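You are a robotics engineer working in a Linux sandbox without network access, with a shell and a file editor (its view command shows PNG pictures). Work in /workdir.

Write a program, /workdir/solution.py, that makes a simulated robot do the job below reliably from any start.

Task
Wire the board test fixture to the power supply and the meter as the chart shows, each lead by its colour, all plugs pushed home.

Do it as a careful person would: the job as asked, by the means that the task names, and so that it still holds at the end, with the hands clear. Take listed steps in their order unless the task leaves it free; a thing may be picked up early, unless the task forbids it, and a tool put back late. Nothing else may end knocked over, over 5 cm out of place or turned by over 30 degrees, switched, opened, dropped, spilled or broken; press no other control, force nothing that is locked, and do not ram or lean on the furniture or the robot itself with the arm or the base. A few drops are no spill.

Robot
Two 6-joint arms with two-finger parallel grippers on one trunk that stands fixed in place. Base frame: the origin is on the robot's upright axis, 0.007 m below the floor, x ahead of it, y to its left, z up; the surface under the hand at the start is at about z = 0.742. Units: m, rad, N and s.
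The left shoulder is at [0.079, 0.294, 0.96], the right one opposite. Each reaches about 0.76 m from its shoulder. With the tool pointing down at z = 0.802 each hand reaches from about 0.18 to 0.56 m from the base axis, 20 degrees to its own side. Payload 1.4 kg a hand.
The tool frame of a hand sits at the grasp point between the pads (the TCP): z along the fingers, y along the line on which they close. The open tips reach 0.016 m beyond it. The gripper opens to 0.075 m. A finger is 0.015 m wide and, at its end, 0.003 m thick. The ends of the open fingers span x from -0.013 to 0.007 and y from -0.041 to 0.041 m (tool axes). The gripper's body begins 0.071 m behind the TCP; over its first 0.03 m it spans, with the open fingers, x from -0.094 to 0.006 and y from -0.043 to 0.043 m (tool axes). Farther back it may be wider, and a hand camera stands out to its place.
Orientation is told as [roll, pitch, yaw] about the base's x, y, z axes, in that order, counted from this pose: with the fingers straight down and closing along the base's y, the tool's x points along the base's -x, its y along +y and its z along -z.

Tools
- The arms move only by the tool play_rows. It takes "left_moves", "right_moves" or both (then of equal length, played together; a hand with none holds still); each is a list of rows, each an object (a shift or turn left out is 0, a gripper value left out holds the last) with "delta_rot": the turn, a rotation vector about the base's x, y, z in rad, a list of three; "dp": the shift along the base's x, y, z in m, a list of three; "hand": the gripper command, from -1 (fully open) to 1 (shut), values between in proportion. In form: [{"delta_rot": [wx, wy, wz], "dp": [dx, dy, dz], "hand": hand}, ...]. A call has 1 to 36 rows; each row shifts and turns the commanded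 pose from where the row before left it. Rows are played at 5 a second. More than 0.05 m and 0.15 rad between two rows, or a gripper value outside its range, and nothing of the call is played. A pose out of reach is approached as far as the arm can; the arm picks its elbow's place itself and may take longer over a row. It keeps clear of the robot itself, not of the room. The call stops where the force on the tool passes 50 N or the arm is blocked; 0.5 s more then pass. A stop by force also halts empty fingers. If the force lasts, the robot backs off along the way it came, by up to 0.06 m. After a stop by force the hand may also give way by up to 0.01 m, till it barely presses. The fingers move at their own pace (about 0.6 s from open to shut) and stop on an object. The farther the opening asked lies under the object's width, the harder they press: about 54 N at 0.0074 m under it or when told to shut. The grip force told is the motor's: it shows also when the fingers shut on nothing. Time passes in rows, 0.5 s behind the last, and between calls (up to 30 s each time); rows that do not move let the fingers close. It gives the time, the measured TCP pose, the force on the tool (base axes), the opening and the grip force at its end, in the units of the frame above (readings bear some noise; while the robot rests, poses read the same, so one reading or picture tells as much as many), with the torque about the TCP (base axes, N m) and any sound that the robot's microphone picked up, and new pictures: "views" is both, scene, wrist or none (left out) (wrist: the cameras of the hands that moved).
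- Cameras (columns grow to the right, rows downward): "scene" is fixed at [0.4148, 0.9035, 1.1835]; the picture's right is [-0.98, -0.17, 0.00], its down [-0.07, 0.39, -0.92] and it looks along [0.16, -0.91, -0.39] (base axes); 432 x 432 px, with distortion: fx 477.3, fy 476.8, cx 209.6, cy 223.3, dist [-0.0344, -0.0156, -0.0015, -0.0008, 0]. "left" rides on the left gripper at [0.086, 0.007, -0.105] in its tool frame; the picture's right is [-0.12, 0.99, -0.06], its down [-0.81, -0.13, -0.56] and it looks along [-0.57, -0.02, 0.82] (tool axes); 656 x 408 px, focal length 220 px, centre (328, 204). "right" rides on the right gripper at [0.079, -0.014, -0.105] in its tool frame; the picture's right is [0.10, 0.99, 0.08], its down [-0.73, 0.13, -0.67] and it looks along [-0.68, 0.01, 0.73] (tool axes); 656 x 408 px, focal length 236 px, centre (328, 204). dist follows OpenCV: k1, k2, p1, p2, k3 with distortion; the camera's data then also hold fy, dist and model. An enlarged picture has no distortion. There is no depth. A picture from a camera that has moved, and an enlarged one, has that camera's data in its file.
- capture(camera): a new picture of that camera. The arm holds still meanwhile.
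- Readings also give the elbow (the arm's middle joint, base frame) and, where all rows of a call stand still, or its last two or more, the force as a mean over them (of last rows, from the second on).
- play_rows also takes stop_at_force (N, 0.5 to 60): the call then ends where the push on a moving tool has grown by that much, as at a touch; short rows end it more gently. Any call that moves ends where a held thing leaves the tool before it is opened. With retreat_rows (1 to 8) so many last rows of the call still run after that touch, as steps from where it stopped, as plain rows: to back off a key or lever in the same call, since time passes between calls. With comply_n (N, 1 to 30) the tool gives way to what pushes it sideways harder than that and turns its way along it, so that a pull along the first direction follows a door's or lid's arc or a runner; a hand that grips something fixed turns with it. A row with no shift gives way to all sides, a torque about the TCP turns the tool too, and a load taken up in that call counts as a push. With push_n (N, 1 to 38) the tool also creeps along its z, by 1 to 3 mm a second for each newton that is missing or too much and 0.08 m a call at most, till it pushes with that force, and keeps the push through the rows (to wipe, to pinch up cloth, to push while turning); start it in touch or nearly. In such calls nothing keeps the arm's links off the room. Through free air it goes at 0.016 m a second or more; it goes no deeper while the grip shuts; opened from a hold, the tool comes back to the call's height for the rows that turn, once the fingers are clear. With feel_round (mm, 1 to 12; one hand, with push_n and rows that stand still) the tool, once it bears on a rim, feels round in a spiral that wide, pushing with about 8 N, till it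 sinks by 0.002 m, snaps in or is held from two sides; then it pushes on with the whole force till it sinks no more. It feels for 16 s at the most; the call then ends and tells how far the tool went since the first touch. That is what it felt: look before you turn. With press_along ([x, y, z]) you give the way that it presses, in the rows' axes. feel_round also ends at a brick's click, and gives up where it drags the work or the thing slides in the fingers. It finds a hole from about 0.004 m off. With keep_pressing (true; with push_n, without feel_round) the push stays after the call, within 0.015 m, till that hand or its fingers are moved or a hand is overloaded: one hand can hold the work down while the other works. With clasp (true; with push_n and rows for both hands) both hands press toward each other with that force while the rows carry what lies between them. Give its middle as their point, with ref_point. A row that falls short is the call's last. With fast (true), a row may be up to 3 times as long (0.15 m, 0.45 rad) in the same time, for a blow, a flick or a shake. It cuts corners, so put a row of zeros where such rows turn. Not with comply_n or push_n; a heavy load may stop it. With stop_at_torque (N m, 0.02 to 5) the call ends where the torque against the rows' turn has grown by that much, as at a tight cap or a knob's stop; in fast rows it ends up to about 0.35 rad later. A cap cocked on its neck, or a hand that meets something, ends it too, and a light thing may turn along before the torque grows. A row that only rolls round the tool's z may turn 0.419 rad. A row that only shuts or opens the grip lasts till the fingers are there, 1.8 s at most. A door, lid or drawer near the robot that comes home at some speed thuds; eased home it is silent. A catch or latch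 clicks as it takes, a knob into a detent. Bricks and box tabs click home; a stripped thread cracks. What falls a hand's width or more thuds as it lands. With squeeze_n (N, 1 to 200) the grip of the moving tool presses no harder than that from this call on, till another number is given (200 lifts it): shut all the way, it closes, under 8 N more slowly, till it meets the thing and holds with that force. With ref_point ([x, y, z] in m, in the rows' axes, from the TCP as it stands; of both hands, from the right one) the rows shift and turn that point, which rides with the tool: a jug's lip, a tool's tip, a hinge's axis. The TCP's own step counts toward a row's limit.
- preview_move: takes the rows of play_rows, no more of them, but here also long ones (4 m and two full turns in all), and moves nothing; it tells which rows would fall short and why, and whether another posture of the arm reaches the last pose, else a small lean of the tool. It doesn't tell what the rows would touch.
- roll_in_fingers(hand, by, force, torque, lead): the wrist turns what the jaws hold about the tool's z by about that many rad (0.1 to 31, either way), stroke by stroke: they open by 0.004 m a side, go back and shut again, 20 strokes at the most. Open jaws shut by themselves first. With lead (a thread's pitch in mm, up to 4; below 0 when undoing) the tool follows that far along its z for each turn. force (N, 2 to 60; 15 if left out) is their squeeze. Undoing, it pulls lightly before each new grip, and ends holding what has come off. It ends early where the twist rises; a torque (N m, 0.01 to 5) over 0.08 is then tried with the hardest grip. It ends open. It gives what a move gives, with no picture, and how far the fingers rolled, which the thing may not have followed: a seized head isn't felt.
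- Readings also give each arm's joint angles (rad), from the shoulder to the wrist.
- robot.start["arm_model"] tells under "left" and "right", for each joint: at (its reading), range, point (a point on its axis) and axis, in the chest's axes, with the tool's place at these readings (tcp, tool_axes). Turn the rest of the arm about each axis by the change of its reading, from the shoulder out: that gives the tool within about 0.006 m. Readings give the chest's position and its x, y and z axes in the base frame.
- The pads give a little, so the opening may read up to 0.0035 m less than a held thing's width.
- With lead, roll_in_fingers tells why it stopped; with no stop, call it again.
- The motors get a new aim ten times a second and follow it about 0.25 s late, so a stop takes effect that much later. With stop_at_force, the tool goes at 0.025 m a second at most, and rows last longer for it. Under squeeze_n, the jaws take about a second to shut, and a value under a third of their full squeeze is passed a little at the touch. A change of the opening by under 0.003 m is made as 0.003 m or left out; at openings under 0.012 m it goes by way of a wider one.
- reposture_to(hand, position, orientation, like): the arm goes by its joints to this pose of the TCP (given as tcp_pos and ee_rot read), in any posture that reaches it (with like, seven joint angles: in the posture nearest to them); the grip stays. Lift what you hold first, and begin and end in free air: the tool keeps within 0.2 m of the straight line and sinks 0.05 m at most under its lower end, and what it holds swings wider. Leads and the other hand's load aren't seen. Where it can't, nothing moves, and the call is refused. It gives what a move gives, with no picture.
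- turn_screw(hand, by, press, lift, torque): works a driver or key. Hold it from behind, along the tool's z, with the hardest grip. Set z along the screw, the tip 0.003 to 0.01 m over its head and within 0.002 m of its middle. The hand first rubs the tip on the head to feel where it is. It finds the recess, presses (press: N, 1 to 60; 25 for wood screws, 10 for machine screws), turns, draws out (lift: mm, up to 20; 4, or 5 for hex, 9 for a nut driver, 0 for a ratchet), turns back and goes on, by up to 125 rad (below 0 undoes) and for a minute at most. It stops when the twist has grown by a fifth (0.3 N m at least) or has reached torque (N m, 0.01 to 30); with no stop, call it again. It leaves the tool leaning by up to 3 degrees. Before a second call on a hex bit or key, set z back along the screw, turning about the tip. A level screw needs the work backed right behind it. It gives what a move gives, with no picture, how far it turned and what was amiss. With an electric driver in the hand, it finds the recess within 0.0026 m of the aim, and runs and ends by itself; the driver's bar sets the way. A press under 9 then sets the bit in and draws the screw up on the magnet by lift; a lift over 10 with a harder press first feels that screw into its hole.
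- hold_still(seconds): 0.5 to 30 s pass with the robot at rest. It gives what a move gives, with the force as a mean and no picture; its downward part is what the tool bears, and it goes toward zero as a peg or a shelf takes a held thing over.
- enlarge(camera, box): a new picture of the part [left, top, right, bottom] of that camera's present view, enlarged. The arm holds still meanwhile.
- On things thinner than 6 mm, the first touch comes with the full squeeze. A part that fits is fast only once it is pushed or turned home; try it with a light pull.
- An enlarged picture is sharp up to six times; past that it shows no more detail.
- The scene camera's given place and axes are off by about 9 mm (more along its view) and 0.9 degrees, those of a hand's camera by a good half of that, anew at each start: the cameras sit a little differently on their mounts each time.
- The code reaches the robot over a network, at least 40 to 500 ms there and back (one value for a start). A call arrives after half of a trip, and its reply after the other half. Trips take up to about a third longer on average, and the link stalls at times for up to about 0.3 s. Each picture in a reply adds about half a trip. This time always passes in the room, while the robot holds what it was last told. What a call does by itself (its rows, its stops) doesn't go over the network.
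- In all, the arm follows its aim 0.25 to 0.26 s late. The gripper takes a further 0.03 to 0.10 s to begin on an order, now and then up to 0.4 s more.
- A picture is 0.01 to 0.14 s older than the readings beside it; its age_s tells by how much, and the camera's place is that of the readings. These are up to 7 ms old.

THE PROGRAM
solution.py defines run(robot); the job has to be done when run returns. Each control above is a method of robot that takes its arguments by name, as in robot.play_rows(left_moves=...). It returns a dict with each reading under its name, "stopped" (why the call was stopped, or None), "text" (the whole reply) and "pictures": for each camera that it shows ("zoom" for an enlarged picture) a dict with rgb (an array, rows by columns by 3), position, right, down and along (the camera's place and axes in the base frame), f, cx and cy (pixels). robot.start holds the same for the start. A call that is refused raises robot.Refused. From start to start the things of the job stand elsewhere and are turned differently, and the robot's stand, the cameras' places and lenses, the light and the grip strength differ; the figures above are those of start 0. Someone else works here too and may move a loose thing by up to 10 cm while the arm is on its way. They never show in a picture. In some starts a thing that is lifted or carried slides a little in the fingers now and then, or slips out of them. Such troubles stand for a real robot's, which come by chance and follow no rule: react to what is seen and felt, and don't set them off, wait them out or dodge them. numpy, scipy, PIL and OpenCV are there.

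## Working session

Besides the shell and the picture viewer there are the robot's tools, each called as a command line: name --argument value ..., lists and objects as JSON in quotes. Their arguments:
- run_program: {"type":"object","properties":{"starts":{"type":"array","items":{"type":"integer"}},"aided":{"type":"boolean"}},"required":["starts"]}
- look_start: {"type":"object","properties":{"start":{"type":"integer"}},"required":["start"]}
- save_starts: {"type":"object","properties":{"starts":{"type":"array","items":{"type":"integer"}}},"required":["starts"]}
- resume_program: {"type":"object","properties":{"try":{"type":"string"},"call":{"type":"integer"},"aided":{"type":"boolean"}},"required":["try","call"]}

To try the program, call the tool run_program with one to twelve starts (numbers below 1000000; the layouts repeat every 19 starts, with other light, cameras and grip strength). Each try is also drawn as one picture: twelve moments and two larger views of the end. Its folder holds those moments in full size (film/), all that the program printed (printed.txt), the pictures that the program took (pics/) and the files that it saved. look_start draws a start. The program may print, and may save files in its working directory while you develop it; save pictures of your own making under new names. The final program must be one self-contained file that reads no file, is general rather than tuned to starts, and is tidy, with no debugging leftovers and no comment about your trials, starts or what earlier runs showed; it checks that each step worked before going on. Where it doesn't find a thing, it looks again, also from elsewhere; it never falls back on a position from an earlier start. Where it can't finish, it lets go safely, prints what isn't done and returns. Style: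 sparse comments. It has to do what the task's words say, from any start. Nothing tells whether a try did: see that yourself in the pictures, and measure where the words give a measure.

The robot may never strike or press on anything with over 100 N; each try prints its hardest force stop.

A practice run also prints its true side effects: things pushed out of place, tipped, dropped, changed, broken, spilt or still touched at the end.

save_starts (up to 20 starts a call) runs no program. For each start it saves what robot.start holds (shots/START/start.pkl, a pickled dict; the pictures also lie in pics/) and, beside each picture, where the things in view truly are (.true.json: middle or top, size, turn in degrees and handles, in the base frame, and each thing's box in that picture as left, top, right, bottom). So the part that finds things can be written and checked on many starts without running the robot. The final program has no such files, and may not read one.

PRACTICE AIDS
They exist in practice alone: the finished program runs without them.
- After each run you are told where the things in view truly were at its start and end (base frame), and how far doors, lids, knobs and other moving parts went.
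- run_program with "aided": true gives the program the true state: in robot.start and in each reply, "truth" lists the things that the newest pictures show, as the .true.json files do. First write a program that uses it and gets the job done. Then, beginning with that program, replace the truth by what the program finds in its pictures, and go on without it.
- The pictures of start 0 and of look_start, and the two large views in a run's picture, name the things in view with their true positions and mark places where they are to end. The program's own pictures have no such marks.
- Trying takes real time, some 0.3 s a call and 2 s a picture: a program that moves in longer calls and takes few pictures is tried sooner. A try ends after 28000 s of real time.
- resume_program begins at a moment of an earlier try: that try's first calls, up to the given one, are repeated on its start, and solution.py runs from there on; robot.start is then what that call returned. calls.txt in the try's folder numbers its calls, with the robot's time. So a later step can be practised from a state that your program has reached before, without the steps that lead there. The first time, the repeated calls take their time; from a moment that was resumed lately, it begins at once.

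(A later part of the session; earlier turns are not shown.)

```bash
cd /workdir; cat src/88_insert.py
```

```text
# ---------------------------------------------------------------- plugging in

FLEX = 0.12 * MM
PUSHES = (7, 12, 17, 21, 25, 30, 35, 39)


def socket_view(rig, arm, plug):
    """A picture of the plug's socket. Where the print round it shows, the picture's pose is corrected by that."""
    panel, place = rig.bench.panels[plug.socket[0]], rig.bench.seat(plug)[:3, 3]
    view = rig.look(arm, place + 0.012 * UP, length(place - arm.true_camera(arm.q)[:3, 3]) / 0.06)
    clarity, _, pixel = register(view, panel, panel.frame(rig.bench), place, 0.012)
    view.anchored = clarity > CLEAR
    say("socket", (pixel - view.project(place)) * length(place - view.eye) / view.f, arm.side, round(clarity, 1))
    if view.anchored:
        ray = view.rays(pixel)
        view.T = pose(view.T[:3, :3], place - ray * ((place - view.eye) @ ray))
    return view


def unmoved(rig, view, plug):
    """Whether a view shows the plug's instrument in its place. If it does not, the instrument is looked for."""
    bench, panel = rig.bench, rig.bench.panels[plug.socket[0]]
    place, socket = panel.place, panel.sockets[plug.socket[1]]
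    if bench.follow(view, panel, socket):
        return panel.place is place
    for attempt in range(3):
        middle = apply(panel.frame(bench), [0, 0, 0.02])
        arm = min(rig.arms, key=lambda arm: length(arm.shoulder - middle) + bool(arm.plug))
        slant = unit(UP + rig.random.normal(0, 0.2 * attempt, 3))
        if rig.face(arm, middle + ring(0.07, 0), (0.24, 0.45), lambda directions, q: directions @ slant, 0.6):
            if bench.follow(rig.look(arm), panel, socket):
                break
    return False


def triangulate(rig, arm, home, whim):
    """Measure a plug over its socket with both cameras. Returns its pose, or None if neither shows the socket."""
    def liking(directions, q):
        alike = (directions @ unit(eyes - home[:3, 3]).T).max(axis=1)
        return rig.random.normal(0, whim, len(q)) - np.maximum(alike - 0.4, 0) - abs(directions[:, 2] - 0.6)

    plug, helper = arm.plug, rig.other(arm)
    points = home[:3, 3] + np.vstack([np.outer(np.linspace(5 * MM, plug.metal + 0.014, 12), UP), ring(0.02, 8 * MM)[::3]])
    own = socket_view(rig, arm, plug)
    tool, eyes = own.T @ inverse(arm.true_mount()), [own.eye]
    guess, ray = tool @ arm.hold, unit(home[:3, 3] - own.eye)
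    guesses = [(plug, shifted(guess, ray * farther), 4 * abs(farther)) for farther in np.arange(-10, 11, 5) * MM]
    found, proof = guess if own.anchored else None, 0.25
    while len(eyes) < 4 and proof < 0.45 and rig.face(helper, points, (0.2, 0.45), liking, 0.85):
        view = socket_view(rig, helper, plug)
        eyes.append(view.eye)
        if view.anchored:
            T = best_fit([view, own], guesses, spreads(1.5, 2.5), [0.2 * MM, 0.2 * MM if own.anchored else 3 * MM])[1]
            score = best_fit([view], [(plug, T, 0)], spreads(0.2, 0.3))[2]
            if score > proof:
                found, proof = T, score
    rig.make_way(helper, arm.balls(wound_up(arm, arm.q, arm.hold)).reshape(-1, 4), 0.03)
    if own.anchored:
        arm.hold = inverse(tool) @ found
    return found


def line_up(rig, arm, whim):
    """Bring the plug just over its socket. Returns its pose when home and now, or None if it needs another grip."""
    plug = arm.plug
    for _ in range(4):
        way, planned = insertion(rig, arm, plug, arm.hold), arm.hold
        if way is None:
            return None
        home = way[1]
        q = arm.solve(shifted(home, np.outer([0.1, 0.085, 0.07, 0.055, 0.04], UP)) @ inverse(arm.hold))
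        above = next((q for q in q if arm.ease(q) > 0.06 and rig.room(arm, q) > 0.012), q[-1])
        rig.make_way(rig.other(arm), arm.balls(np.array([above, q[-1]])).reshape(-1, 4))
        rig.travel(arm, above)
        inspect(rig, arm)
        if unmoved(rig, rig.look(arm, home[:3, 3], 2.2), plug) and shift_between(planned, arm.hold) < 4 * MM:
            rig.glide(arm, shifted(home, (plug.metal + 8 * MM) * UP) @ inverse(arm.hold), 2, 0.25)
            T = triangulate(rig, arm, home, whim)
            if T is not None:
                return home, T
    raise Trouble("could not line the plug up")


def stir(rig, arm, home, hold):
    """Circle the tip just over the panel, to move any cord off the socket."""
    tool = shifted(home, (arm.plug.metal + MM) * UP) @ inverse(hold)
    rig.glide(arm, tool)
    radii = np.minimum(np.arange(1, 31) * 0.7 * MM, 14 * MM)
    path = arm.solve(shifted(tool, rz(np.arange(30) * 35 * DEG)[..., 0] * radii[:, None]))
    path = path[(arm.ease(path) > 0.03) & (arm.leeway(np.nan_to_num(path)) > 4 * MM)]
    rig.play(arm, arm.trembling(np.vstack([path, arm.solve(tool)])))


def poise(rig, arm, home, hold):
    """Steer the tip to the very mouth of the socket. Returns the hold as seen there, and the aim's offset."""
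    plug = arm.plug
    hover = shifted(home, (plug.metal + 2 * MM) * UP)
    rig.glide(arm, hover @ inverse(hold))
    view = socket_view(rig, arm, plug)
    if view.anchored:
        guess = view.T @ inverse(arm.true_mount()) @ arm.hold
        _, T, score = best_fit([view], [(plug, guess, 0)], spreads(0.4, 0.6))
        hold = inverse(arm.tool) @ (T if score > 0.25 else guess)
    return hold, rig.settle(arm, hover @ inverse(hold), apply(hold, plug.metal * UP), 0.4 * MM, 12)


def push(rig, arm, home, hold, offset):
    """Push the plug down, harder and harder until it snaps in. Returns how far from home it then seems to be."""
    plug, tip = arm.plug, apply(hold, arm.plug.metal * UP)

    def depth():
        return apply(inverse(home) @ arm.tool, tip)[2]

    def astray():
        return length(apply(inverse(home) @ arm.tool, tip)[:2])

    def press(depths, forces):
        """The joints' aims are wound up so that the force goes straight down."""
        q = arm.solve(shifted(home, offset + np.outer(plug.metal - depths, UP)) @ inverse(hold)) + np.zeros((len(forces), 1))
        if not np.isfinite(q).all():
            raise Trouble(f"out of the {arm.side} arm's reach")
        rig.play(arm, arm.trembling(q + np.outer(forces, arm.winding(q[0], tip)), np.r_[np.ones(len(q) - 1), 0]))

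    say("hover", apply(inverse(home) @ arm.tool, tip), offset)
    if astray() > 1.5 * MM:
        return plug.metal
    plug.standing, reached, force = True, depth(), 3
    try:
        press(np.maximum(np.array([-1, 0, 1, 1, 1, 1]) * MM, reached), [0, 0, 1, 2, 3, 3])
        for force in PUSHES:
            press(min(depth() + MM, plug.metal + FLEX * force), [force - 2] + [force] * 4)
            say(force, apply(inverse(home) @ arm.tool, tip), arm.force)
            reached = min(depth() - FLEX * force, plug.metal - 0.1 * MM)
            barred = force > (15 if plug.kind == "banana" else 24) and reached < 1.5 * MM
            if "snap" in rig.heard or barred or astray() > (1.5 + 0.27 * force) * MM:
                break
    except Trouble:
        force = 0 if rig.reply["stopped"] else max(force - 5, 0)
    snapped = "snap" in rig.heard
    with contextlib.suppress(Trouble):
        press(np.linspace(depth(), reached, 6), force * np.linspace(0.9, 0, 6) ** 2)
    if snapped or "snap" in rig.heard:
        return 0.0
    hold = hold @ inverse(arm.hold)
    inspect(rig, arm)
    tip = apply(hold @ arm.hold, plug.metal * UP)
    say("after", apply(inverse(home) @ arm.tool, tip))
    return plug.metal if astray() > 4 * MM else max(plug.metal - depth(), 0.1 * MM)


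def drive_home(rig, arm, home, hold, offset):
    """Push a plug in and let go of it if it stands in its socket. Else lift it off again and return False."""
    plug = arm.plug
    proud = push(rig, arm, home, hold, offset)
    plug.standing = proud < 0.45 * plug.metal
    if plug.standing:
        plug.T, plug.home, arm.plug = shifted(home, proud * UP), proud == 0, None
        rig.grip(arm, span(plug, arm.hold) + 0.012)
        rig.withdraw(arm, 0.09)
        rig.bench.furnish()
    else:
        rig.glide(arm, shifted(home, (plug.metal + 0.01) * UP) @ inverse(hold), 0, 0.06)
    return plug.standing


def insert(rig, arm):
    """Plug in what the arm holds and let go of it. False if it takes another grip."""
    for attempt in range(4):
        lined = arm.end == "rear" and arm.hold[2, 2] > 0.6 and 4 * MM < cover_of(arm) < 20 * MM and line_up(rig, arm, 0.1 * attempt)
        if not lined:
            return False
        home, hold = lined[0], inverse(arm.tool) @ lined[1]
        if attempt % 2:
            stir(rig, arm, home, hold)
        home = shifted(home, np.r_[rig.random.normal(0, 0.3 * MM * (attempt > 1), 2), 0])
        if drive_home(rig, arm, home, *poise(rig, arm, home, hold)):
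            return True
        if attempt == 1 and arm.plug.mate.standing:
            hoist(rig, arm)
    return False


def examine(rig, plug):
    """Look whether a plug still stands in its socket, and whether it is home."""
    heights, blanks = [], 0
    for attempt in range(7):
        seat = rig.bench.seat(plug)
        home = pose(rz(heading(plug.T[:3, 1]) - np.pi / 2) @ DOWN, seat[:3, 3])
        points = home[:3, 3] + np.vstack([ring(0.011, 8 * MM)[::2], ring(0.011, 0.02)[::2]])
        slant = unit(UP - rz(2.4 * attempt) @ seat[:3, 1])
        for arm in sorted(rig.arms, key=lambda arm: length(arm.shoulder - home[:3, 3] - 0.1 * slant)):
            if rig.face(arm, points, (0.19, 0.3), lambda directions, q: directions @ slant, 0.7):
                break
        else:
            continue
        view = socket_view(rig, arm, plug)
        spread, play = spreads(np.array([0.2, 0.2, 2]), np.array([1, 1, 8])), [0.2 * MM if view.anchored else 2 * MM]
        guesses = [shifted(home, rise * plug.metal * UP) for rise in (0, 0.3, 0.6)]
        guesses += [home @ pose(rz(roll * DEG)) for roll in (-30, 30) if plug.kind == "banana"]
        T, shown = max((plug.fit([view], guess, spread, play) for guess in guesses),
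                       key=lambda fit: fit[1][0] - 8 * abs(fit[0] - home)[2, 3])
        note("examine", plug, [view], home, T, shown)
        if shown[0] * plug.purity(view, T) > 0.42:
            heights.append((T - home)[2, 3])
            plug.T = shifted(home, min(heights) * UP)
        elif view.anchored:
            blanks += 1
        else:
            unmoved(rig, rig.look(arm), plug)
        if min(heights, default=1) < MM or len(heights) > 2 or blanks > 3:
            break
    if heights or blanks > 2:
        plug.standing, plug.home = bool(heights), min(heights, default=1) < MM
    rig.bench.furnish()


def push_again(rig, plug, whim):
    """Take hold of a plug that stands proud in its socket, and push it home."""
    holds = [hold_for("rear", angle * DEG, roll) for angle in (8, 18, 28) for roll in ROLLS]
    ways = [(way[0] + rig.random.normal(0, whim), arm, hold) for arm in rig.arms for hold in holds
            for way in [insertion(rig, arm, plug, hold)] if way]
    if not ways:
        raise Trouble("no hand can get at the plug")
    _, arm, hold = min(ways, key=lambda way: way[0])
    grasp(rig, plug, arm, "rear", hold, span(plug, hold) + 0.014)
    home = pose(plug.T[:3, :3], rig.bench.seat(plug)[:3, 3])
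    hold = inverse(arm.tool) @ shifted(home, (plug.T - home)[2, 3] * UP)
    drive_home(rig, arm, home, hold, np.zeros(3))
```

```bash
cd /workdir; cat dev/dbg.py; cat lg.py pics.py; ls runs | tail -20; cat dev/e15.py dev/e13.py
```

```text
from sol import *
import pickle, time
np.set_printoptions(precision=4, suppress=True, linewidth=200)
class Spy:
    def __init__(s, robot):
        s.r = robot; s.start = robot.start; s.Refused = robot.Refused; s.n = 0; s.truth = robot.start.get('truth'); s.all = {}; s.t = robot.start.get('t', 0); s.c = time.process_time()
    def __getattr__(s, name):
        def f(**k):
            t0 = time.time(); c0 = time.process_time(); s.n += 1; r = getattr(s.r, name)(**k)
            st = [f.name for f in traceback.extract_stack()[:-1] if f.name not in ('run', 'wire', 'work_on', 'call', 'play', 'look', '<module>', 'main', 'plug_in', 'pick_up', 'insert')][-3:]
            lag = ''
            if name == 'play_rows':
                fr = sys._getframe(2).f_locals
                if 'aims' in fr:
                    a = fr['arm']; R = Rotation.from_euler('xyz', r[a.side + '_ee_rot']).as_matrix() @ DOWN
                    lag = f"{a.side[0]}{'*' if a.plug else ''} {len(fr['rows'])} " + str(np.int32(np.nan_to_num(a.joints(fr['aims'][fr['first'] + len(fr['rows'])]) - a.joints(pose(R, r[a.side + '_tcp_pos']))) * 1e3))
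            TIMES.write(f"{s.n} {name} cpu {c0 - s.c:.1f} real {time.time() - t0:.1f} sim {r.get('t', s.t) - s.t:.1f} {'>'.join(st)} {lag}\n"); TIMES.flush(); s.t = r.get('t', s.t); s.c = time.process_time()
            if r.get('truth'):
                s.truth = r['truth']
                for t in s.truth: s.all[(t['name'], tuple(np.round(t['centre'], 2)))] = t
            x = [l for l in r['text'].split('\n') if not l.startswith(('t:', 'left_', 'right_', 'chest', 'head', 'taken', 'left joints', 'right joints')) and 'times; it has' not in l and 'stops so far' not in l]
            if x: print('   #', s.n, x)
            return r
        return f
def thing(T, name, i=0): return [t for t in T if name in t['name']][i]
def tool_at(p, yaw=0, tilt=0, lean=0): return pose(rz(yaw * DEG) @ ry(-tilt * DEG) @ rx(lean * DEG) @ DOWN, p)
def save_rig(rig, extra=None):
    r = rig.robot; rig.robot = None; sg = rig.bench.sightings; rig.bench.sightings = []; P = rig.bench.panels
    rig.bench.panels = {n: p.place for n, p in P.items()}
    reply, rig.reply = rig.reply, {k: v for k, v in rig.reply.items() if k != 'pictures'}
    for a in rig.arms: a.lens.smooth = a.lens.rgb = None
    pickle.dump((rig, extra), open(f'rig{r.n}.pkl', 'wb')); rig.robot = r; rig.bench.sightings = sg; rig.bench.panels = P; print('saved at', r.n)
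def load_rig(robot, run, n):
    rig, extra = pickle.load(open(f'/workdir/runs/{run}/rig{n}.pkl', 'rb'))
    if robot: rig.robot = Spy(robot); rig.robot.n = n
    for k, place in rig.bench.panels.items(): rig.bench.panels[k] = Panel(k); rig.bench.panels[k].place = place
    return rig, extra
def truth_map(rig, T):
    A = np.array([thing(T, n)['centre'][:2] for n in CASES]); B = np.array([rig.bench.panels[n].place[:2] for n in CASES])
    a = (A - A.mean(0)) @ [1, 1j]; b = (B - B.mean(0)) @ [1, 1j]; R = rz(np.angle((b * a.conj()).sum()))
    return pose(R, np.r_[B.mean(0), rig.bench.z] - R @ np.r_[A.mean(0), thing(T, 'fixture')['foot_top_z'][0]])
def plug_truth(rig, a, name):
    rig.robot.capture(camera=a.side)
    t = min([t for t in rig.robot.truth if name in t['name']], key=lambda t: np.linalg.norm(apply(rig.W, t['centre']) - a.tool[:3, 3]))
    print('  n', rig.robot.n, 'plug', t['centre'], 'in tool', (apply(inverse(a.tool) @ rig.W, t['centre']) * 1000).round(1), 'yaw', t['yaw'], 'tilt', t['tilt'], 'tool tilt', round(np.arccos(-a.tool[2, 2]) / DEG, 1), 'w', a.opening, 'F', a.force, rig.reply[a.side + '_grip_force'])
    return t
def strip(v):
    import copy; v = copy.copy(v); v.side = v.arm.side; v.tool = v.arm.true_tool(v.q); v.arm = None; v.grey = v.smooth = None; return v
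def unstrip(v): v.smooth = blur(np.float32(v.rgb), .7); v.grey = v.rgb.max(axis=2).astype(np.float32); return v
def tri(pairs):
    A = np.zeros((3, 3)); b = np.zeros(3)
    for v, uv in pairs:
        d = v.rays(uv); M = np.eye(3) - np.outer(d, d); A += M; b += M @ v.T[:3, 3]
    return np.linalg.solve(A, b)
def show(name, ims, cols=1):
    H = max(i.shape[0] for i in ims); W = max(i.shape[1] for i in ims)
    ims = [np.dstack([i] * 3) if i.ndim == 2 else i for i in ims]
    ims = [np.pad(np.clip(i, 0, 255).astype(np.uint8), ((0, H - i.shape[0]), (0, W - i.shape[1]), (0, 0))) for i in ims]
    while len(ims) % cols: ims.append(ims[0] * 0)
    cv2.imwrite(f'/workdir/v/{name}.png', np.vstack([np.hstack(ims[i:i + cols]) for i in range(0, len(ims), cols)])[..., ::-1])
import glob
def datas():
    for f in sorted(glob.glob('/workdir/runs/*/data.pkl')): yield f.split('/')[-2], pickle.load(open(f, 'rb'))
def rig_of(run): return load_rig(None, run, int(glob.glob(f'/workdir/runs/{run}/rig*.pkl')[0].split('rig')[-1][:-4]))[0]
def overlay(v, plug, T, size=300, out=300, T0=None):
    k = out / size; c = v.project(apply(T, [0, 0, -.008])); im = cv2.resize(cv2.getRectSubPix(v.rgb, (size, size), tuple(np.clip(c,0,v.size-1))), (out, out), interpolation=cv2.INTER_CUBIC if k > 1 else cv2.INTER_AREA); c=np.clip(c,0,v.size-1)
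    for TT, col in ((T0, (0, 0, 255)), (T, (0, 255, 0))):
        if TT is None: continue
        for u in np.int32(np.round((v.project(apply(TT, plug.outline(v, TT)[0])) - c) * k + (out - 1) / 2)):
            if 0 <= u.min() and u.max() < out: im[u[1], u[0]] = col
    return im
def lying(p, h): return pose(rz(h) @ ry(np.pi / 2), p) @ pose(p=(0, 0, .012))
WIRING={'red':[('supply','PLUS'),('fixture','PLUS')],'black':[('supply','MINUS'),('fixture','MINUS')],'white':[('supply','USB'),('fixture','CHARGE')],'yellow':[('meter','VOLTS'),('fixture','PROBE')]}
def mkplugs(rig):
    out=[]
    for c,ss in WIRING.items():
        a,b=[Plug(c,s,rig.bench.scale) for s in ss]; a.mate,b.mate=b,a; out+=[a,b]
    return out
def hs(h): return f'a{np.arctan2(h[0,2],h[2,2])/DEG:.0f} r{np.arctan2(h[1,0],h[1,1])/DEG:.0f} p{(h[:3,3]*1e3).round(1)}'
import sol
LOG=[]
def hook(name, plug, views, T0, T, shown):
    d=gap(pose(), inverse(T0)@T); print(f'  {len(LOG)} {name} {plug.colour} d',(d[:3]*1e3).round(1),(d[3:]/DEG).round(1),'q',shown.round(2))
    LOG.append((name,plug.colour,plug.socket,[strip(v) for v in views],T0,T,shown)); pickle.dump(LOG[-1],open(f'fit{len(LOG)-1:03d}.pkl','wb'))
sol.HOOK=hook
def fits(run,sel=None,cols=6,out=210,scale=1.0):
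    ims=[]
    try: scale=rig_of(run).bench.scale
    except Exception: pass
    for f in sorted(glob.glob(f'/workdir/runs/{run}/fit*.pkl')):
        if sel is not None and int(f[-7:-4]) not in sel: continue
        name,c,s,vs,T0,T,q=pickle.load(open(f,'rb')); pl=Plug(c,s,scale)
        for v in vs:
            unstrip(v); im=overlay(v,pl,T,int(min(400,.075*v.f/length(v.eye-T[:3,3]))),out)[::-1,::-1].copy(); cv2.putText(im,f'{f[-7:-4]} {name} {v.side[0]}',(2,12),0,.4,(255,255,0)); ims.append(im)
    show('a',ims,cols)
def true_plug(rig,p,pick=0):
    T=list(rig.robot.all.values()) or rig.T0; W=rig.W
    c=[t for t in rig.T0 if t['name']==p.colour+' plug' and (p.kind=='banana' or (t['size'][0]>.0142)==(p.kind=='USB'))]
    t=sorted(c,key=lambda t:t['centre'][1])[pick]; return lying(apply(W,t['centre']),(t['yaw']+90)*DEG)@pose(rz(np.pi))

import builtins, sys, traceback
VERB=open('log.txt','w') if '/runs/' in __import__('os').getcwd() or not __import__('os').getcwd().startswith('/workdir') else sys.stdout
TIMES=open('times.txt' if VERB is not sys.stdout else '/dev/null','w')
def log(*a): builtins.print(*a,file=VERB,flush=True)
def both(*a): builtins.print(*a); log(*a)
print=log
def say(a,p,*r): log('   ',a,(np.array(p)*1e3).round(1),*r)
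def stage(rig,x):
    if isinstance(x,Plug): both(f'@{rig.robot.n} t{rig.reply["t"]:.0f} {x.colour[0]}>{x.socket[0][0]}{x.socket[1]}')
    else: log(f' @{rig.robot.n}',x.side,x.end,hs(x.hold),'w',x.opening,'cover',round(cover_of(x)*1e3,1))
    save_rig(rig)
sol.say,sol.stage,sol.print=say,stage,both
import json
def picmap(run):
    calls=[l.split() for l in open(f'/workdir/runs/{run}/calls.txt') if l[:1].isdigit()]
    pc=[int(c[0]) for c in calls if c[3] in('enlarge','capture')]
    fs=sorted([f for f in glob.glob(f'/workdir/runs/{run}/pics/*.png') if '/000_' not in f],key=lambda f:int(f.split('/')[-1].split('_')[0]))
    return dict(zip(pc[-len(fs):],fs[-len(pc):]))
def rig_before(run,call):
    ns=sorted(int(f.split('rig')[-1][:-4]) for f in glob.glob(f'/workdir/runs/{run}/rig*.pkl')); return load_rig(None,run,max([n for n in ns if n<=call] or ns[:1]))[0]
def view_of(run,call,rig=None,side=None):
    rig=rig or rig_before(run,call)
    f=picmap(run)[call]; d=json.load(open(f[:-4]+'.json')); d['rgb']=cv2.imread(f)[...,::-1].copy(); v=View(d)
    side=side or ('left' if 'left' in f else 'right' if 'right' in f else None)
    arms=[a for a in rig.arms if a.side==side] or sorted(rig.arms,key=lambda a:(a.ease(a.joints(v.read@inverse(a.mount)))<0,not a.plug))
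    a=v.arm=arms[0]; v.q=a.joints(v.read@inverse(a.mount)); v.T=a.true_camera(v.q); v.balls=a.balls(v.q,fine=True); return v
def closest(rig,a,q,n=3):
    B=a.balls(q,.026); out=[]
    for name,blk in rig.space.blocks.items():
        s=Space(0); s.blocks={name:blk}; d=s.distance(B[:,:3])-B[:,3]; i=np.argmin(d); out.append((round(d[i]*1e3),str(name),int(i)-len(B)*int(i>=len(B)-11),B[i].round(3).tolist()))
    return sorted(out)[:n]
def draw_balls(v,B,col=(0,255,0)):
    im=v.rgb.copy()
    for b in B:
        z=(b[:3]-v.eye)@v.T[:3,2]
        if z>.03: cv2.circle(im,np.int32(v.project(b[:3])),int(b[3]*v.f/z),col,1)
    return im
#!/usr/bin/env python3
# lg.py run [n]: the lines before each trouble
import sys,re
L=[re.sub(r' +',' ',l.rstrip()).replace('[ ','[').replace(' ]',']').replace(' best','') for l in open(f'/workdir/runs/{sys.argv[1]}/log.txt') if not l.startswith('saved')]
a=sys.argv[2] if len(sys.argv)>2 else '5'
if '-' in a:
    lo,hi=map(int,a.split('-')); on=False
    for l in L:
        m=re.match(r' ?@(\d+)',l)
        if m: on=lo<=int(m[1])<hi
        if on and not (len(sys.argv)>3 and ' q [' in l): print(l[:130])
else:
    n=int(a); last=0
    for i,l in enumerate(L):
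        if l.startswith(' !'): print('\n'.join(x[:130] for x in L[max(last,i-n):i+1])); last=i+1
#!/usr/bin/env python3
# pics.py run from to [cols scale step]
import sys,glob,cv2,numpy as np
run=sys.argv[1]; rng=[tuple(map(int,x.split('-'))) for x in sys.argv[2].split(',')]; cols=int(sys.argv[3]) if len(sys.argv)>3 else 4; sc=float(sys.argv[4]) if len(sys.argv)>4 else .5
calls=[l.split() for l in open(f'/workdir/runs/{run}/calls.txt') if l[:1].isdigit()]
pc=[int(c[0]) for c in calls if c[3] in('enlarge','capture')]
fs=sorted([f for f in glob.glob(f'/workdir/runs/{run}/pics/*.png') if '/000_' not in f],key=lambda f:int(f.split('/')[-1].split('_')[0]))
pc=pc[-len(fs):]; fs=fs[-len(pc):]
ims=[]
for c,f in zip(pc,fs):
    if any(r[0]<=c<=r[-1] for r in rng):
        im=cv2.resize(cv2.imread(f)[::-1,::-1],None,fx=sc,fy=sc,interpolation=cv2.INTER_AREA); im=np.uint8((im/255.)**.7*255); cv2.putText(im,str(c),(4,14),0,.5,(0,255,255)); ims.append(im)
H=max(i.shape[0] for i in ims);W=max(i.shape[1] for i in ims)
ims=[cv2.copyMakeBorder(i,0,H-i.shape[0],0,W-i.shape[1],0) for i in ims]
while len(ims)%cols: ims.append(ims[0]*0)
cv2.imwrite('/workdir/v/a.png',np.vstack([np.hstack(ims[i:i+cols]) for i in range(0,len(ims),cols)])); print(len(ims))
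032_start44
033_start38
033_start39
033_start40
033_start60
034_start38
034_start60
035_start38
035_start60
036_start43
036_start45
036_start46
036_start47
037_start43
038_start43
039_start47
040_start43
041_start47
042_start43
043_start47
def run(robot):
    run,n,i=('036_start43',114,1) if robot.start['t']<400 else ('036_start47',385,5)
    rig,_=load_rig(robot,run,n); plug=rig.bench.plugs[i]
    def tr(x):
        T=robot.capture(camera='scene')['truth']; both(x,[(t['name'][-7:],np.round(t['centre'],3).tolist()) for t in T if plug.colour in t['name']])
    h=sol.hoist
    def hh(rig,arm): rig.look(arm); h(rig,arm); rig.look(arm); tr('hoisted'); both(arm.tool[:3,3])
    sol.hoist=hh
    for k in range(2):
        try: haul(rig,plug,True)
        except Trouble as e: both(e)
        tr('laid'); both([a.tool[:3,3] for a in rig.arms],plug.tether); let_go(rig); tr('free')
        overlook(rig,open_cells(rig),plug.mate.T[:3,3]-[.06,0,.03]); return
        try: find(rig,plug,False); both('found',plug.T[:3,3]); break
        except Trouble as e: both(e)
class Watch(Spy):
    def __getattr__(s, name):
        f=Spy.__getattr__(s,name)
        def g(**k):
            r=f(**k)
            if name=='play_rows':
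                st=[f.name for f in traceback.extract_stack()][-6:-3]
                if 'push' in st or 'press' in st or 'settle' in st: return r
                T=s.r.capture(camera='scene')['truth']; z=s.r.enlarge(camera='scene',box=[180,110,400,330])['pictures']['zoom']['rgb']; cv2.imwrite(f'z{s.n}.png',z[...,::-1])
                both(s.n,'>'.join(st[1:]),*[f"{t['name'].split()[-1]} {np.round(t['centre'],3)}" for t in T if s.colour in t['name']])
            return r
        return g
def run(robot):
    run,n,c=('036_start43',67,'white') if robot.start['t']<400 else ('036_start47',329,'yellow')
    rig,_=load_rig(robot,run,n); rig.robot=Watch(robot); rig.robot.n=n; rig.robot.colour=c
    plug_in(rig)
```

```bash
cd /workdir; ls runs/036_start43 | grep -v -E "^(fit|rig)" ; ls runs/037_start43 | head -30; cat runs/037_start43/printed.txt | cut -c1-170 | head -60
```

```text
calls.txt
film
film.png
log.txt
pics
printed.txt
solution.py
times.txt
calls.txt
film
film.png
log.txt
pics
printed.txt
rig67.pkl
solution.py
times.txt
Traceback (most recent call last):
  File "solution.py", line 18, in run
    plug_in(rig)
    ~~~~~~~^^^^^
  File "/workdir/dev/sol.py", line 2424, in plug_in
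    hand_over(rig, arm)
    ~~~~~~~~~^^^^^^^^^^
  File "/workdir/dev/sol.py", line 2100, in hand_over
    rig.travel(giver, offer)
    ~~~~~~~~~~^^^^^^^^^^^^^^
  File "/workdir/dev/sol.py", line 1307, in travel
    return self.play(arm, self.steps(arm, way, 0.7 if arm.plug else 1.0), grip)
           ~~~~~~~~~^^^^^^^^^^^^^^^^^^^^^^^^^^^^^^^^^^^^^^^^^^^^^^^^^^^^^^^^^^^
  File "/workdir/dev/sol.py", line 1207, in play
    self.reply = self.call("play_rows", **{arm.side + "_moves": rows})
                 ~~~~~~~~~^^^^^^^^^^^^^^^^^^^^^^^^^^^^^^^^^^^^^^^^^^^^
  File "/workdir/dev/sol.py", line 1191, in call
    return getattr(self.robot, control)(**arguments)
           ~~~~~~~~~~~~~~~~~~~~~~~~~~~~^^^^^^^^^^^^^
  File "solution.py", line 12, in g
    both(s.n,'>'.join(st[1:]),*[f"{t['name'].split()[-1]} {np.round(t['centre'],3)}"+(f" {np.round(t['size'],2)}" if 'lead' in t['name'] else '') for t in T if s.colour i
                                                                                                   ~^^^^^^^^
KeyError: 'size'
```

```bash
cd /workdir; cat src/38_shape.py src/70_survey.py
```

```text
# ---------------------------------------------------------------- shapes

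# A finger's sections in the tool's frame: z, x of its slanting back, thickness. Its straight edge is at x = 6 mm.
FINGER = np.array([(-49, -94, 22), (-42, -75, 19), (-28, -50, 13), (-10, -31, 7), (16, -5, 3)]) * MM
TIPS = np.array([4.6, 0, 16]) * MM
IDLE = 16 * MM
PALM = np.array([(x, y, -74, 16) for x in (-84, -58, -32, -6) for y in (-33, -11, 11, 33)]
                + [(-44, 0, z, 32) for z in (-105, -135, -170)] + [(-82, 0, -96, 20)]) * MM


def finger_balls(pitch):
    """Balls that fill a finger whose pad lies at y = 0, no closer together than the pitch."""
    balls, z = [], 14.4 * MM
    while z > -64 * MM:
        back, thickness = (np.interp(z, FINGER[:, 0], FINGER[:, i]) for i in (1, 2))
        r = thickness / 2
        step = max(1.2 * r, pitch)
        first, last = back + 1.3 * r, 6 * MM - r
        balls += [(x, r, z, r) for x in np.linspace(first, last, int((last - first) / step) + 2)]
        z -= step
    return np.array(balls)


FINGER_BALLS = {False: finger_balls(16 * MM), True: finger_balls(3 * MM)}


def carried(T, balls):
    centres = apply(T, balls[:, :3])
    return np.concatenate([centres, np.broadcast_to(balls[:, 3:], centres.shape[:-1] + (1,))], axis=-1)


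def strung(a, b, shares, radius):
    """Balls along the lines from a to b."""
    centres = a[..., None, :] + (b - a)[..., None, :] * np.reshape(shares, (-1, 1))
    return np.concatenate([centres, np.full(centres.shape[:-1] + (1,), radius)], axis=-1)


def apart(a, b):
    """The least gap between two sets of balls; either may come as a stack of sets."""
    a, b = np.float32(a), np.float32(b)
    p, q = a[..., :3], np.swapaxes(b[..., :3], -1, -2)
    squares = (p * p).sum(axis=-1, keepdims=True) + (q * q).sum(axis=-2, keepdims=True) - 2 * p @ q
    return (np.sqrt(np.maximum(squares, 0)) - 1.15 * (a[..., 3:] + b[..., None, :, 3])).min(axis=(-1, -2), initial=1)


def screened(eye, points, balls):
    """Which of the points the balls hide from the eye."""
    rays, centres = points - eye, balls[:, :3] - eye
    along = unit(rays) @ centres.T
    inside = length(centres) ** 2 - along ** 2 < (balls[:, 3] * 1.1 + 0.5 * MM) ** 2
    return (inside & (along > 0.02) & (along < length(rays)[..., None])).any(axis=-1)


class Space:
    """What the arms must keep off: a level floor and named blocks."""

    def __init__(self, floor):
        self.floor, self.blocks = floor, {}
        self.put("yoke", pose(), (-0.1, -0.44, 0.795), (0.156, 0.44, 0.848))
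        self.put("trunk", pose(), (-0.1, -0.1, 0.0), (0.08, 0.1, 1.8))
        for y in (-0.3, 0.3):
            self.put(("shoulder", y), pose(p=(0.06, y, 0)), (-0.04, -0.04, 0.8), (0.045, 0.04, 0.99))

    def put(self, name, T, low, high):
        self.blocks[name] = inverse(T @ pose(p=np.add(low, high) / 2)), np.subtract(high, low) / 2

    def distance(self, points, floor=True):
        flat = np.float32(points).reshape(-1, 3).T
        least = flat[2] - np.float32(self.floor * floor)
        for T, half in self.blocks.values():
            d = abs(np.float32(T[:3, :3]) @ flat + np.float32(T[:3, 3:])) - np.float32(half)[:, None]
            least = np.minimum(least, np.sqrt((np.maximum(d, 0) ** 2).sum(axis=0)) + np.minimum(d.max(axis=0), 0))
        return least.reshape(np.shape(points)[:-1])

    def clearance(self, balls):
        return (self.distance(balls[..., :3]) - 1.15 * balls[..., 3]).min(axis=-1)

    def hides(self, eye, points):
        """Which of the points the blocks hide from the eye."""
        hidden = np.zeros(np.shape(points)[:-1], bool)
        for T, half in self.blocks.values():
            start = apply(T, eye)
            way = apply(T, points) - start + 1e-9
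            a, b = (-half - start) / way, (half - start) / way
            enter, leave = np.minimum(a, b).max(axis=-1), np.maximum(a, b).min(axis=-1)
            hidden |= (enter < leave) & (enter > 0) & (leave < 1)
        return hidden


BODY = Space(0.0)
# ---------------------------------------------------------------- getting to know the bench

def look_round(rig):
    """Find the three instruments."""
    bench = rig.bench

    def take_in(view):
        for panel in bench.panels.values():
            if panel.place is None:
                panel.place = bench.search(view, panel)
        bench.sightings.append((view, bench.sight(view, 0.045)))
        if bench.sightings[-1][1]:
            bench.adjust()

    for y, yaw, tilt in ((0.3, 12, 10), (0.12, -12, 8)):
        for arm in rig.arms:
            goal = arm.joints(pose(attitude(-arm.sign * yaw * DEG, tilt * DEG), (0.3, -arm.sign * y, 0.98)))
            rig.travel(arm, goal, IDLE)
            take_in(rig.look(arm))
    order = list(bench.panels.values())
    for attempt in range(12):
        missing = [panel for panel in order if panel.place is None]
        if not missing:
            return
        spot = rig.random.uniform((0.25, -0.35), (0.55, 0.35))
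        if attempt % 3 < 2 and bench.placed():
            known = bench.placed()[attempt % len(bench.placed())]
            spot = known.place[:2] + rz(known.place[2])[:2, 0] * 0.18 * (order.index(missing[0]) - order.index(known))
        spot, above = np.r_[spot, bench.z + 0.07], unit(UP + rig.random.normal(0, 0.1 * min(attempt, 4), 3))
        for arm in sorted(rig.arms, key=lambda arm: length(arm.shoulder - spot)):
            if rig.face(arm, spot, (0.24, 0.36), lambda directions, q: directions @ above):
                take_in(rig.look(arm))
                break
    raise Trouble("could not find all three instruments")


def read_chart(rig):
    bench, chart = rig.bench, rig.bench.chart
    row = bench.row()

    def unread():
        """The chart's frame, and points at the sockets whose lines are still to be read."""
        guess = np.r_[apply(row, [0, 0.2, 0])[:2], heading(row[:3, 0]), 1]
        frame = chart.frame(guess if chart.place is None else chart.place, bench.z)
        ends = [(x * k, y, 25) for socket, (x, y) in TERMINALS.items() if socket not in chart.lines for k in (0.8, 2.6)]
        return frame, apply(frame, np.reshape(ends, (-1, 3)) * MM)

    def worth(view):
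        points = unread()[1]
        sharp = length(points - view.eye) / view.f < 3.2 * MM
        return (view.shows(points) & sharp & ~screened(view.eye, points, view.balls)).sum()

    views = [view for view, _ in bench.sightings]
    for attempt in range(16):
        frame, points = unread()
        view = max(views, key=worth, default=None)
        if view and worth(view) >= (8 if chart.place is None else 2):
            views.remove(view)
        else:
            points = points[:8] if attempt % 4 > 1 else points
            arm = sorted(rig.arms, key=lambda arm: length(arm.shoulder - points.mean(axis=0)))[attempt % 2]
            facing = unit(frame[:3, 2] + rig.random.normal(0, 0.03 * attempt, 3))
            if not rig.face(arm, points, (0.3, 0.75), lambda directions, q: directions @ facing):
                continue
            middle = apply(frame, [0, 0.13, 0])
            view = rig.look(arm, middle, length(middle - arm.tool[:3, 3]) / 0.3)
        if chart.locate(view, bench.z, row[:2, 3], heading(row[:3, 0])):
            chart.read(view, bench.z)
            bench.furnish()
        if len(chart.lines) == len(TERMINALS):
            return chart.wiring()
    raise Trouble("could not read the chart")


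def calibrate(rig, arm, count):
    """Look at the instruments from postures that differ as much as they can."""
    bench = rig.bench
    panels = sorted(bench.placed(), key=lambda panel: length(panel.place[:2] - arm.shoulder[:2]))
    rig.make_way(rig.other(arm), np.array([np.r_[panel.place[:2], 0.92, 0.1] for panel in panels[:2]]), 0.1)
    for i in range(count):
        taken = np.array([view.q for view, seen in bench.sightings if view.arm is arm and seen] + [arm.q])

        def liking(directions, q):
            return length((q[:, None] - taken) * [1.5, 1, 1, 1, 1.5, 0.7]).min(axis=1) - 10 * (directions[:, 2] < 0.6)

        panel = panels[i % 2]
        corners = apply(panel.frame(bench), panel.size * [[0.4, 0.4, 0], [-0.4, 0.4, 0], [0.4, -0.4, 0], [-0.4, -0.4, 0]])
        if rig.face(arm, corners + 8 * MM * UP, (0.19, 0.3), liking):
            view = rig.look(arm)
            bench.sightings.append((view, bench.sight(view, 0.025)))
        if i in (2, count - 1):
            arm.find_tips([view for view, _ in bench.sightings if view.arm is arm])
            bench.adjust()
            bench.furnish()


def survey(rig):
    """Map the bench and calibrate the arms. Returns the wiring that the chart shows."""
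    bench, space = rig.bench, rig.space
    for side in (-1, 0, 1):
        space.put(("unseen", side), pose(rz(side * np.pi / 2)), (0.55 - 0.07 * abs(side), -1, 0), (1, 1, 2))
    look_round(rig)
    wiring = read_chart(rig)
    for side in (-1, 0, 1):
        del space.blocks["unseen", side]
    bench.find_table(0.03)
    space.floor = bench.z + 0.07
    for arm in rig.arms:
        calibrate(rig, arm, 8)
    bench.find_table(0.003)
    space.floor = bench.z
    return wiring
```

View /workdir/runs/036_start43/film.png

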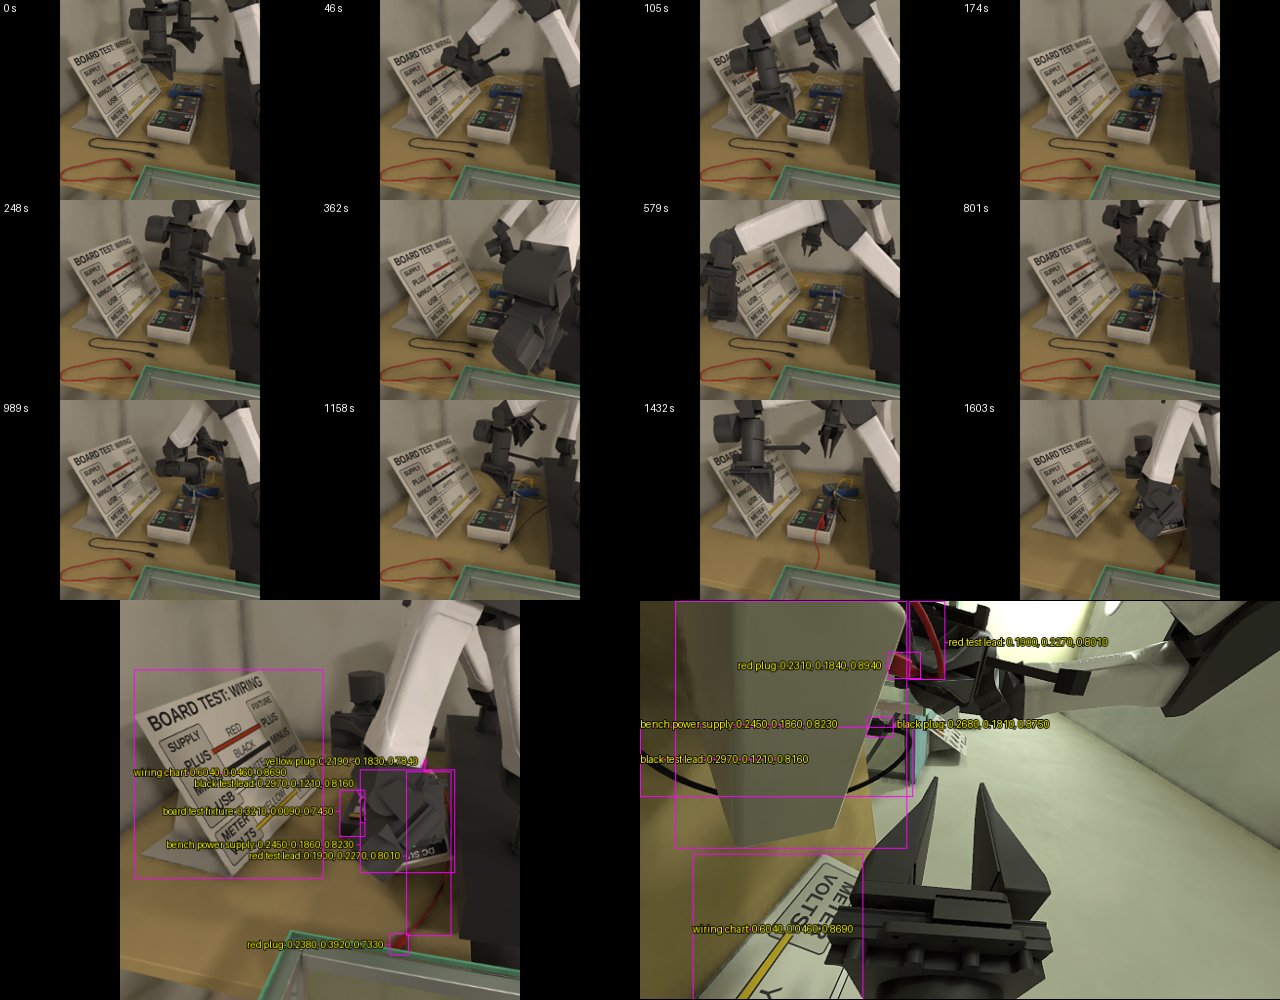

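```bash
cd /workdir; cat runs/038_start43/printed.txt | cut -c1-150 | head -50; cat runs/039_start47/printed.txt | cut -c1-150 | head -40
```

```text
68 hand_over>travel lead [ 0.344 -0.308  0.746] plug [ 0.21  -0.289  0.732] plug [ 0.298 -0.188  0.828]
69 hand_over>glide lead [ 0.345 -0.307  0.746] plug [ 0.21  -0.289  0.732] plug [ 0.299 -0.188  0.827]
70 hand_over>travel lead [ 0.345 -0.307  0.746] plug [ 0.21  -0.289  0.732] plug [ 0.299 -0.188  0.827]
72 hand_over>glide lead [ 0.345 -0.307  0.746] plug [ 0.21  -0.289  0.732] plug [ 0.299 -0.188  0.827]
74 hand_over>glide lead [ 0.345 -0.307  0.746] plug [ 0.21  -0.289  0.732] plug [ 0.299 -0.188  0.827]
76 hand_over>grip lead [ 0.345 -0.307  0.746] plug [ 0.21  -0.289  0.732] plug [ 0.299 -0.188  0.827]
77 hand_over>grip lead [ 0.345 -0.307  0.746] plug [ 0.21  -0.289  0.732] plug [ 0.299 -0.188  0.827]
78 hand_over>glide lead [ 0.345 -0.307  0.746] plug [ 0.21  -0.289  0.732] plug [ 0.299 -0.188  0.827]
80 hand_over>travel lead [ 0.337 -0.31   0.766] plug [ 0.203 -0.287  0.734] plug [ 0.295 -0.189  0.838]
81 hand_over>glide lead [ 0.336 -0.31   0.767] plug [ 0.201 -0.287  0.734] plug [ 0.297 -0.189  0.84 ]
82 hand_over>travel lead [ 0.336 -0.307  0.763] plug [ 0.201 -0.286  0.732] plug [ 0.297 -0.189  0.84 ]
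84 hand_over>glide lead [ 0.302 -0.303  0.764] plug [ 0.167 -0.277  0.732] plug [ 0.297 -0.189  0.84 ]
86 hand_over>glide lead [ 0.26  -0.291  0.77 ] plug [ 0.114 -0.265  0.735] plug [ 0.297 -0.189  0.84 ]
90 hand_over>grip lead [ 0.259 -0.29   0.774] plug [ 0.11  -0.263  0.735] plug [ 0.297 -0.189  0.84 ]
91 hand_over>grip lead [ 0.259 -0.291  0.774] plug [ 0.11  -0.263  0.735] plug [ 0.297 -0.189  0.84 ]
92 hand_over>glide lead [ 0.259 -0.291  0.774] plug [ 0.11  -0.263  0.735] plug [ 0.297 -0.189  0.84 ]
94 make_way>travel lead [ 0.259 -0.291  0.774] plug [ 0.11  -0.263  0.735] plug [ 0.297 -0.189  0.84 ]
95 line_up>travel lead [ 0.274 -0.147  0.8  ] plug [ 0.119 -0.245  0.732] plug [ 0.289 -0.016  0.864]
98 line_up>glide lead [ 0.28  -0.151  0.769] plug [ 0.12  -0.244  0.732] plug [ 0.292 -0.009  0.788]
100 face>travel lead [ 0.28  -0.151  0.769] plug [ 0.12  -0.244  0.732] plug [ 0.292 -0.009  0.788]
102 poise>glide lead [ 0.28  -0.153  0.766] plug [ 0.12  -0.244  0.732] plug [ 0.291 -0.011  0.78 ]
113 drive_home>grip lead [ 0.281 -0.152  0.763] plug [ 0.12  -0.244  0.732] plug [ 0.291 -0.01   0.773]
114 withdraw>glide lead [ 0.281 -0.152  0.763] plug [ 0.12  -0.244  0.732] plug [ 0.291 -0.01   0.773]
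[ 0.4428  0.0362 -2.2689] [ 0.4954 -0.0142 -1.5932] True
before [('ck plug', [0.431, 0.068, 0.781], 120.0), ('ck plug', [0.501, 0.187, 0.8], 6.0), ('fixture', [0.439, 0.034, 0.757], -131.0)]
held [('ck plug', [0.431, 0.068, 0.781], 119.0), ('ck plug', [0.501, 0.187, 0.8], 6.0), ('fixture', [0.439, 0.034, 0.757], -131.0)]
0.25 [('ck plug', [0.431, 0.067, 0.781], 129.0), ('ck plug', [0.501, 0.187, 0.8], 6.0), ('fixture', [0.439, 0.034, 0.757], -131.0)]
[ 0.0074 -0.0111 -0.     -0.0351 -0.0286 -0.0039] [-3.7  3.4 -1.9]
0.5 [('ck plug', [0.432, 0.064, 0.781], 138.0), ('ck plug', [0.501, 0.187, 0.8], 7.0), ('fixture', [0.44, 0.031, 0.757], -130.0)]
[ 0.0142 -0.0226 -0.0005 -0.0658 -0.0644  0.0023] [-7.2  7.4 -1.5]
0.75 [('ck plug', [0.441, 0.049, 0.781], 148.0), ('ck plug', [0.501, 0.187, 0.8], 7.0), ('fixture', [0.45, 0.016, 0.757], -131.0)]
[ 0.0127 -0.0237 -0.0007 -0.0675 -0.0643  0.0025] [-1.3  4.5 -0.3]
1 [('ck plug', [0.454, 0.034, 0.781], 158.0), ('ck plug', [0.501, 0.187, 0.8], 7.0), ('fixture', [0.461, 0.001, 0.757], -134.0)]
[ 0.0087 -0.0248 -0.0009 -0.0628 -0.055   0.0002] [-1.4  5.2  1.5]
end [('ck plug', [0.454, 0.034, 0.781], 156.0), ('ck plug', [0.501, 0.187, 0.8], 7.0), ('fixture', [0.461, 0.001, 0.757], -134.0)]
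```

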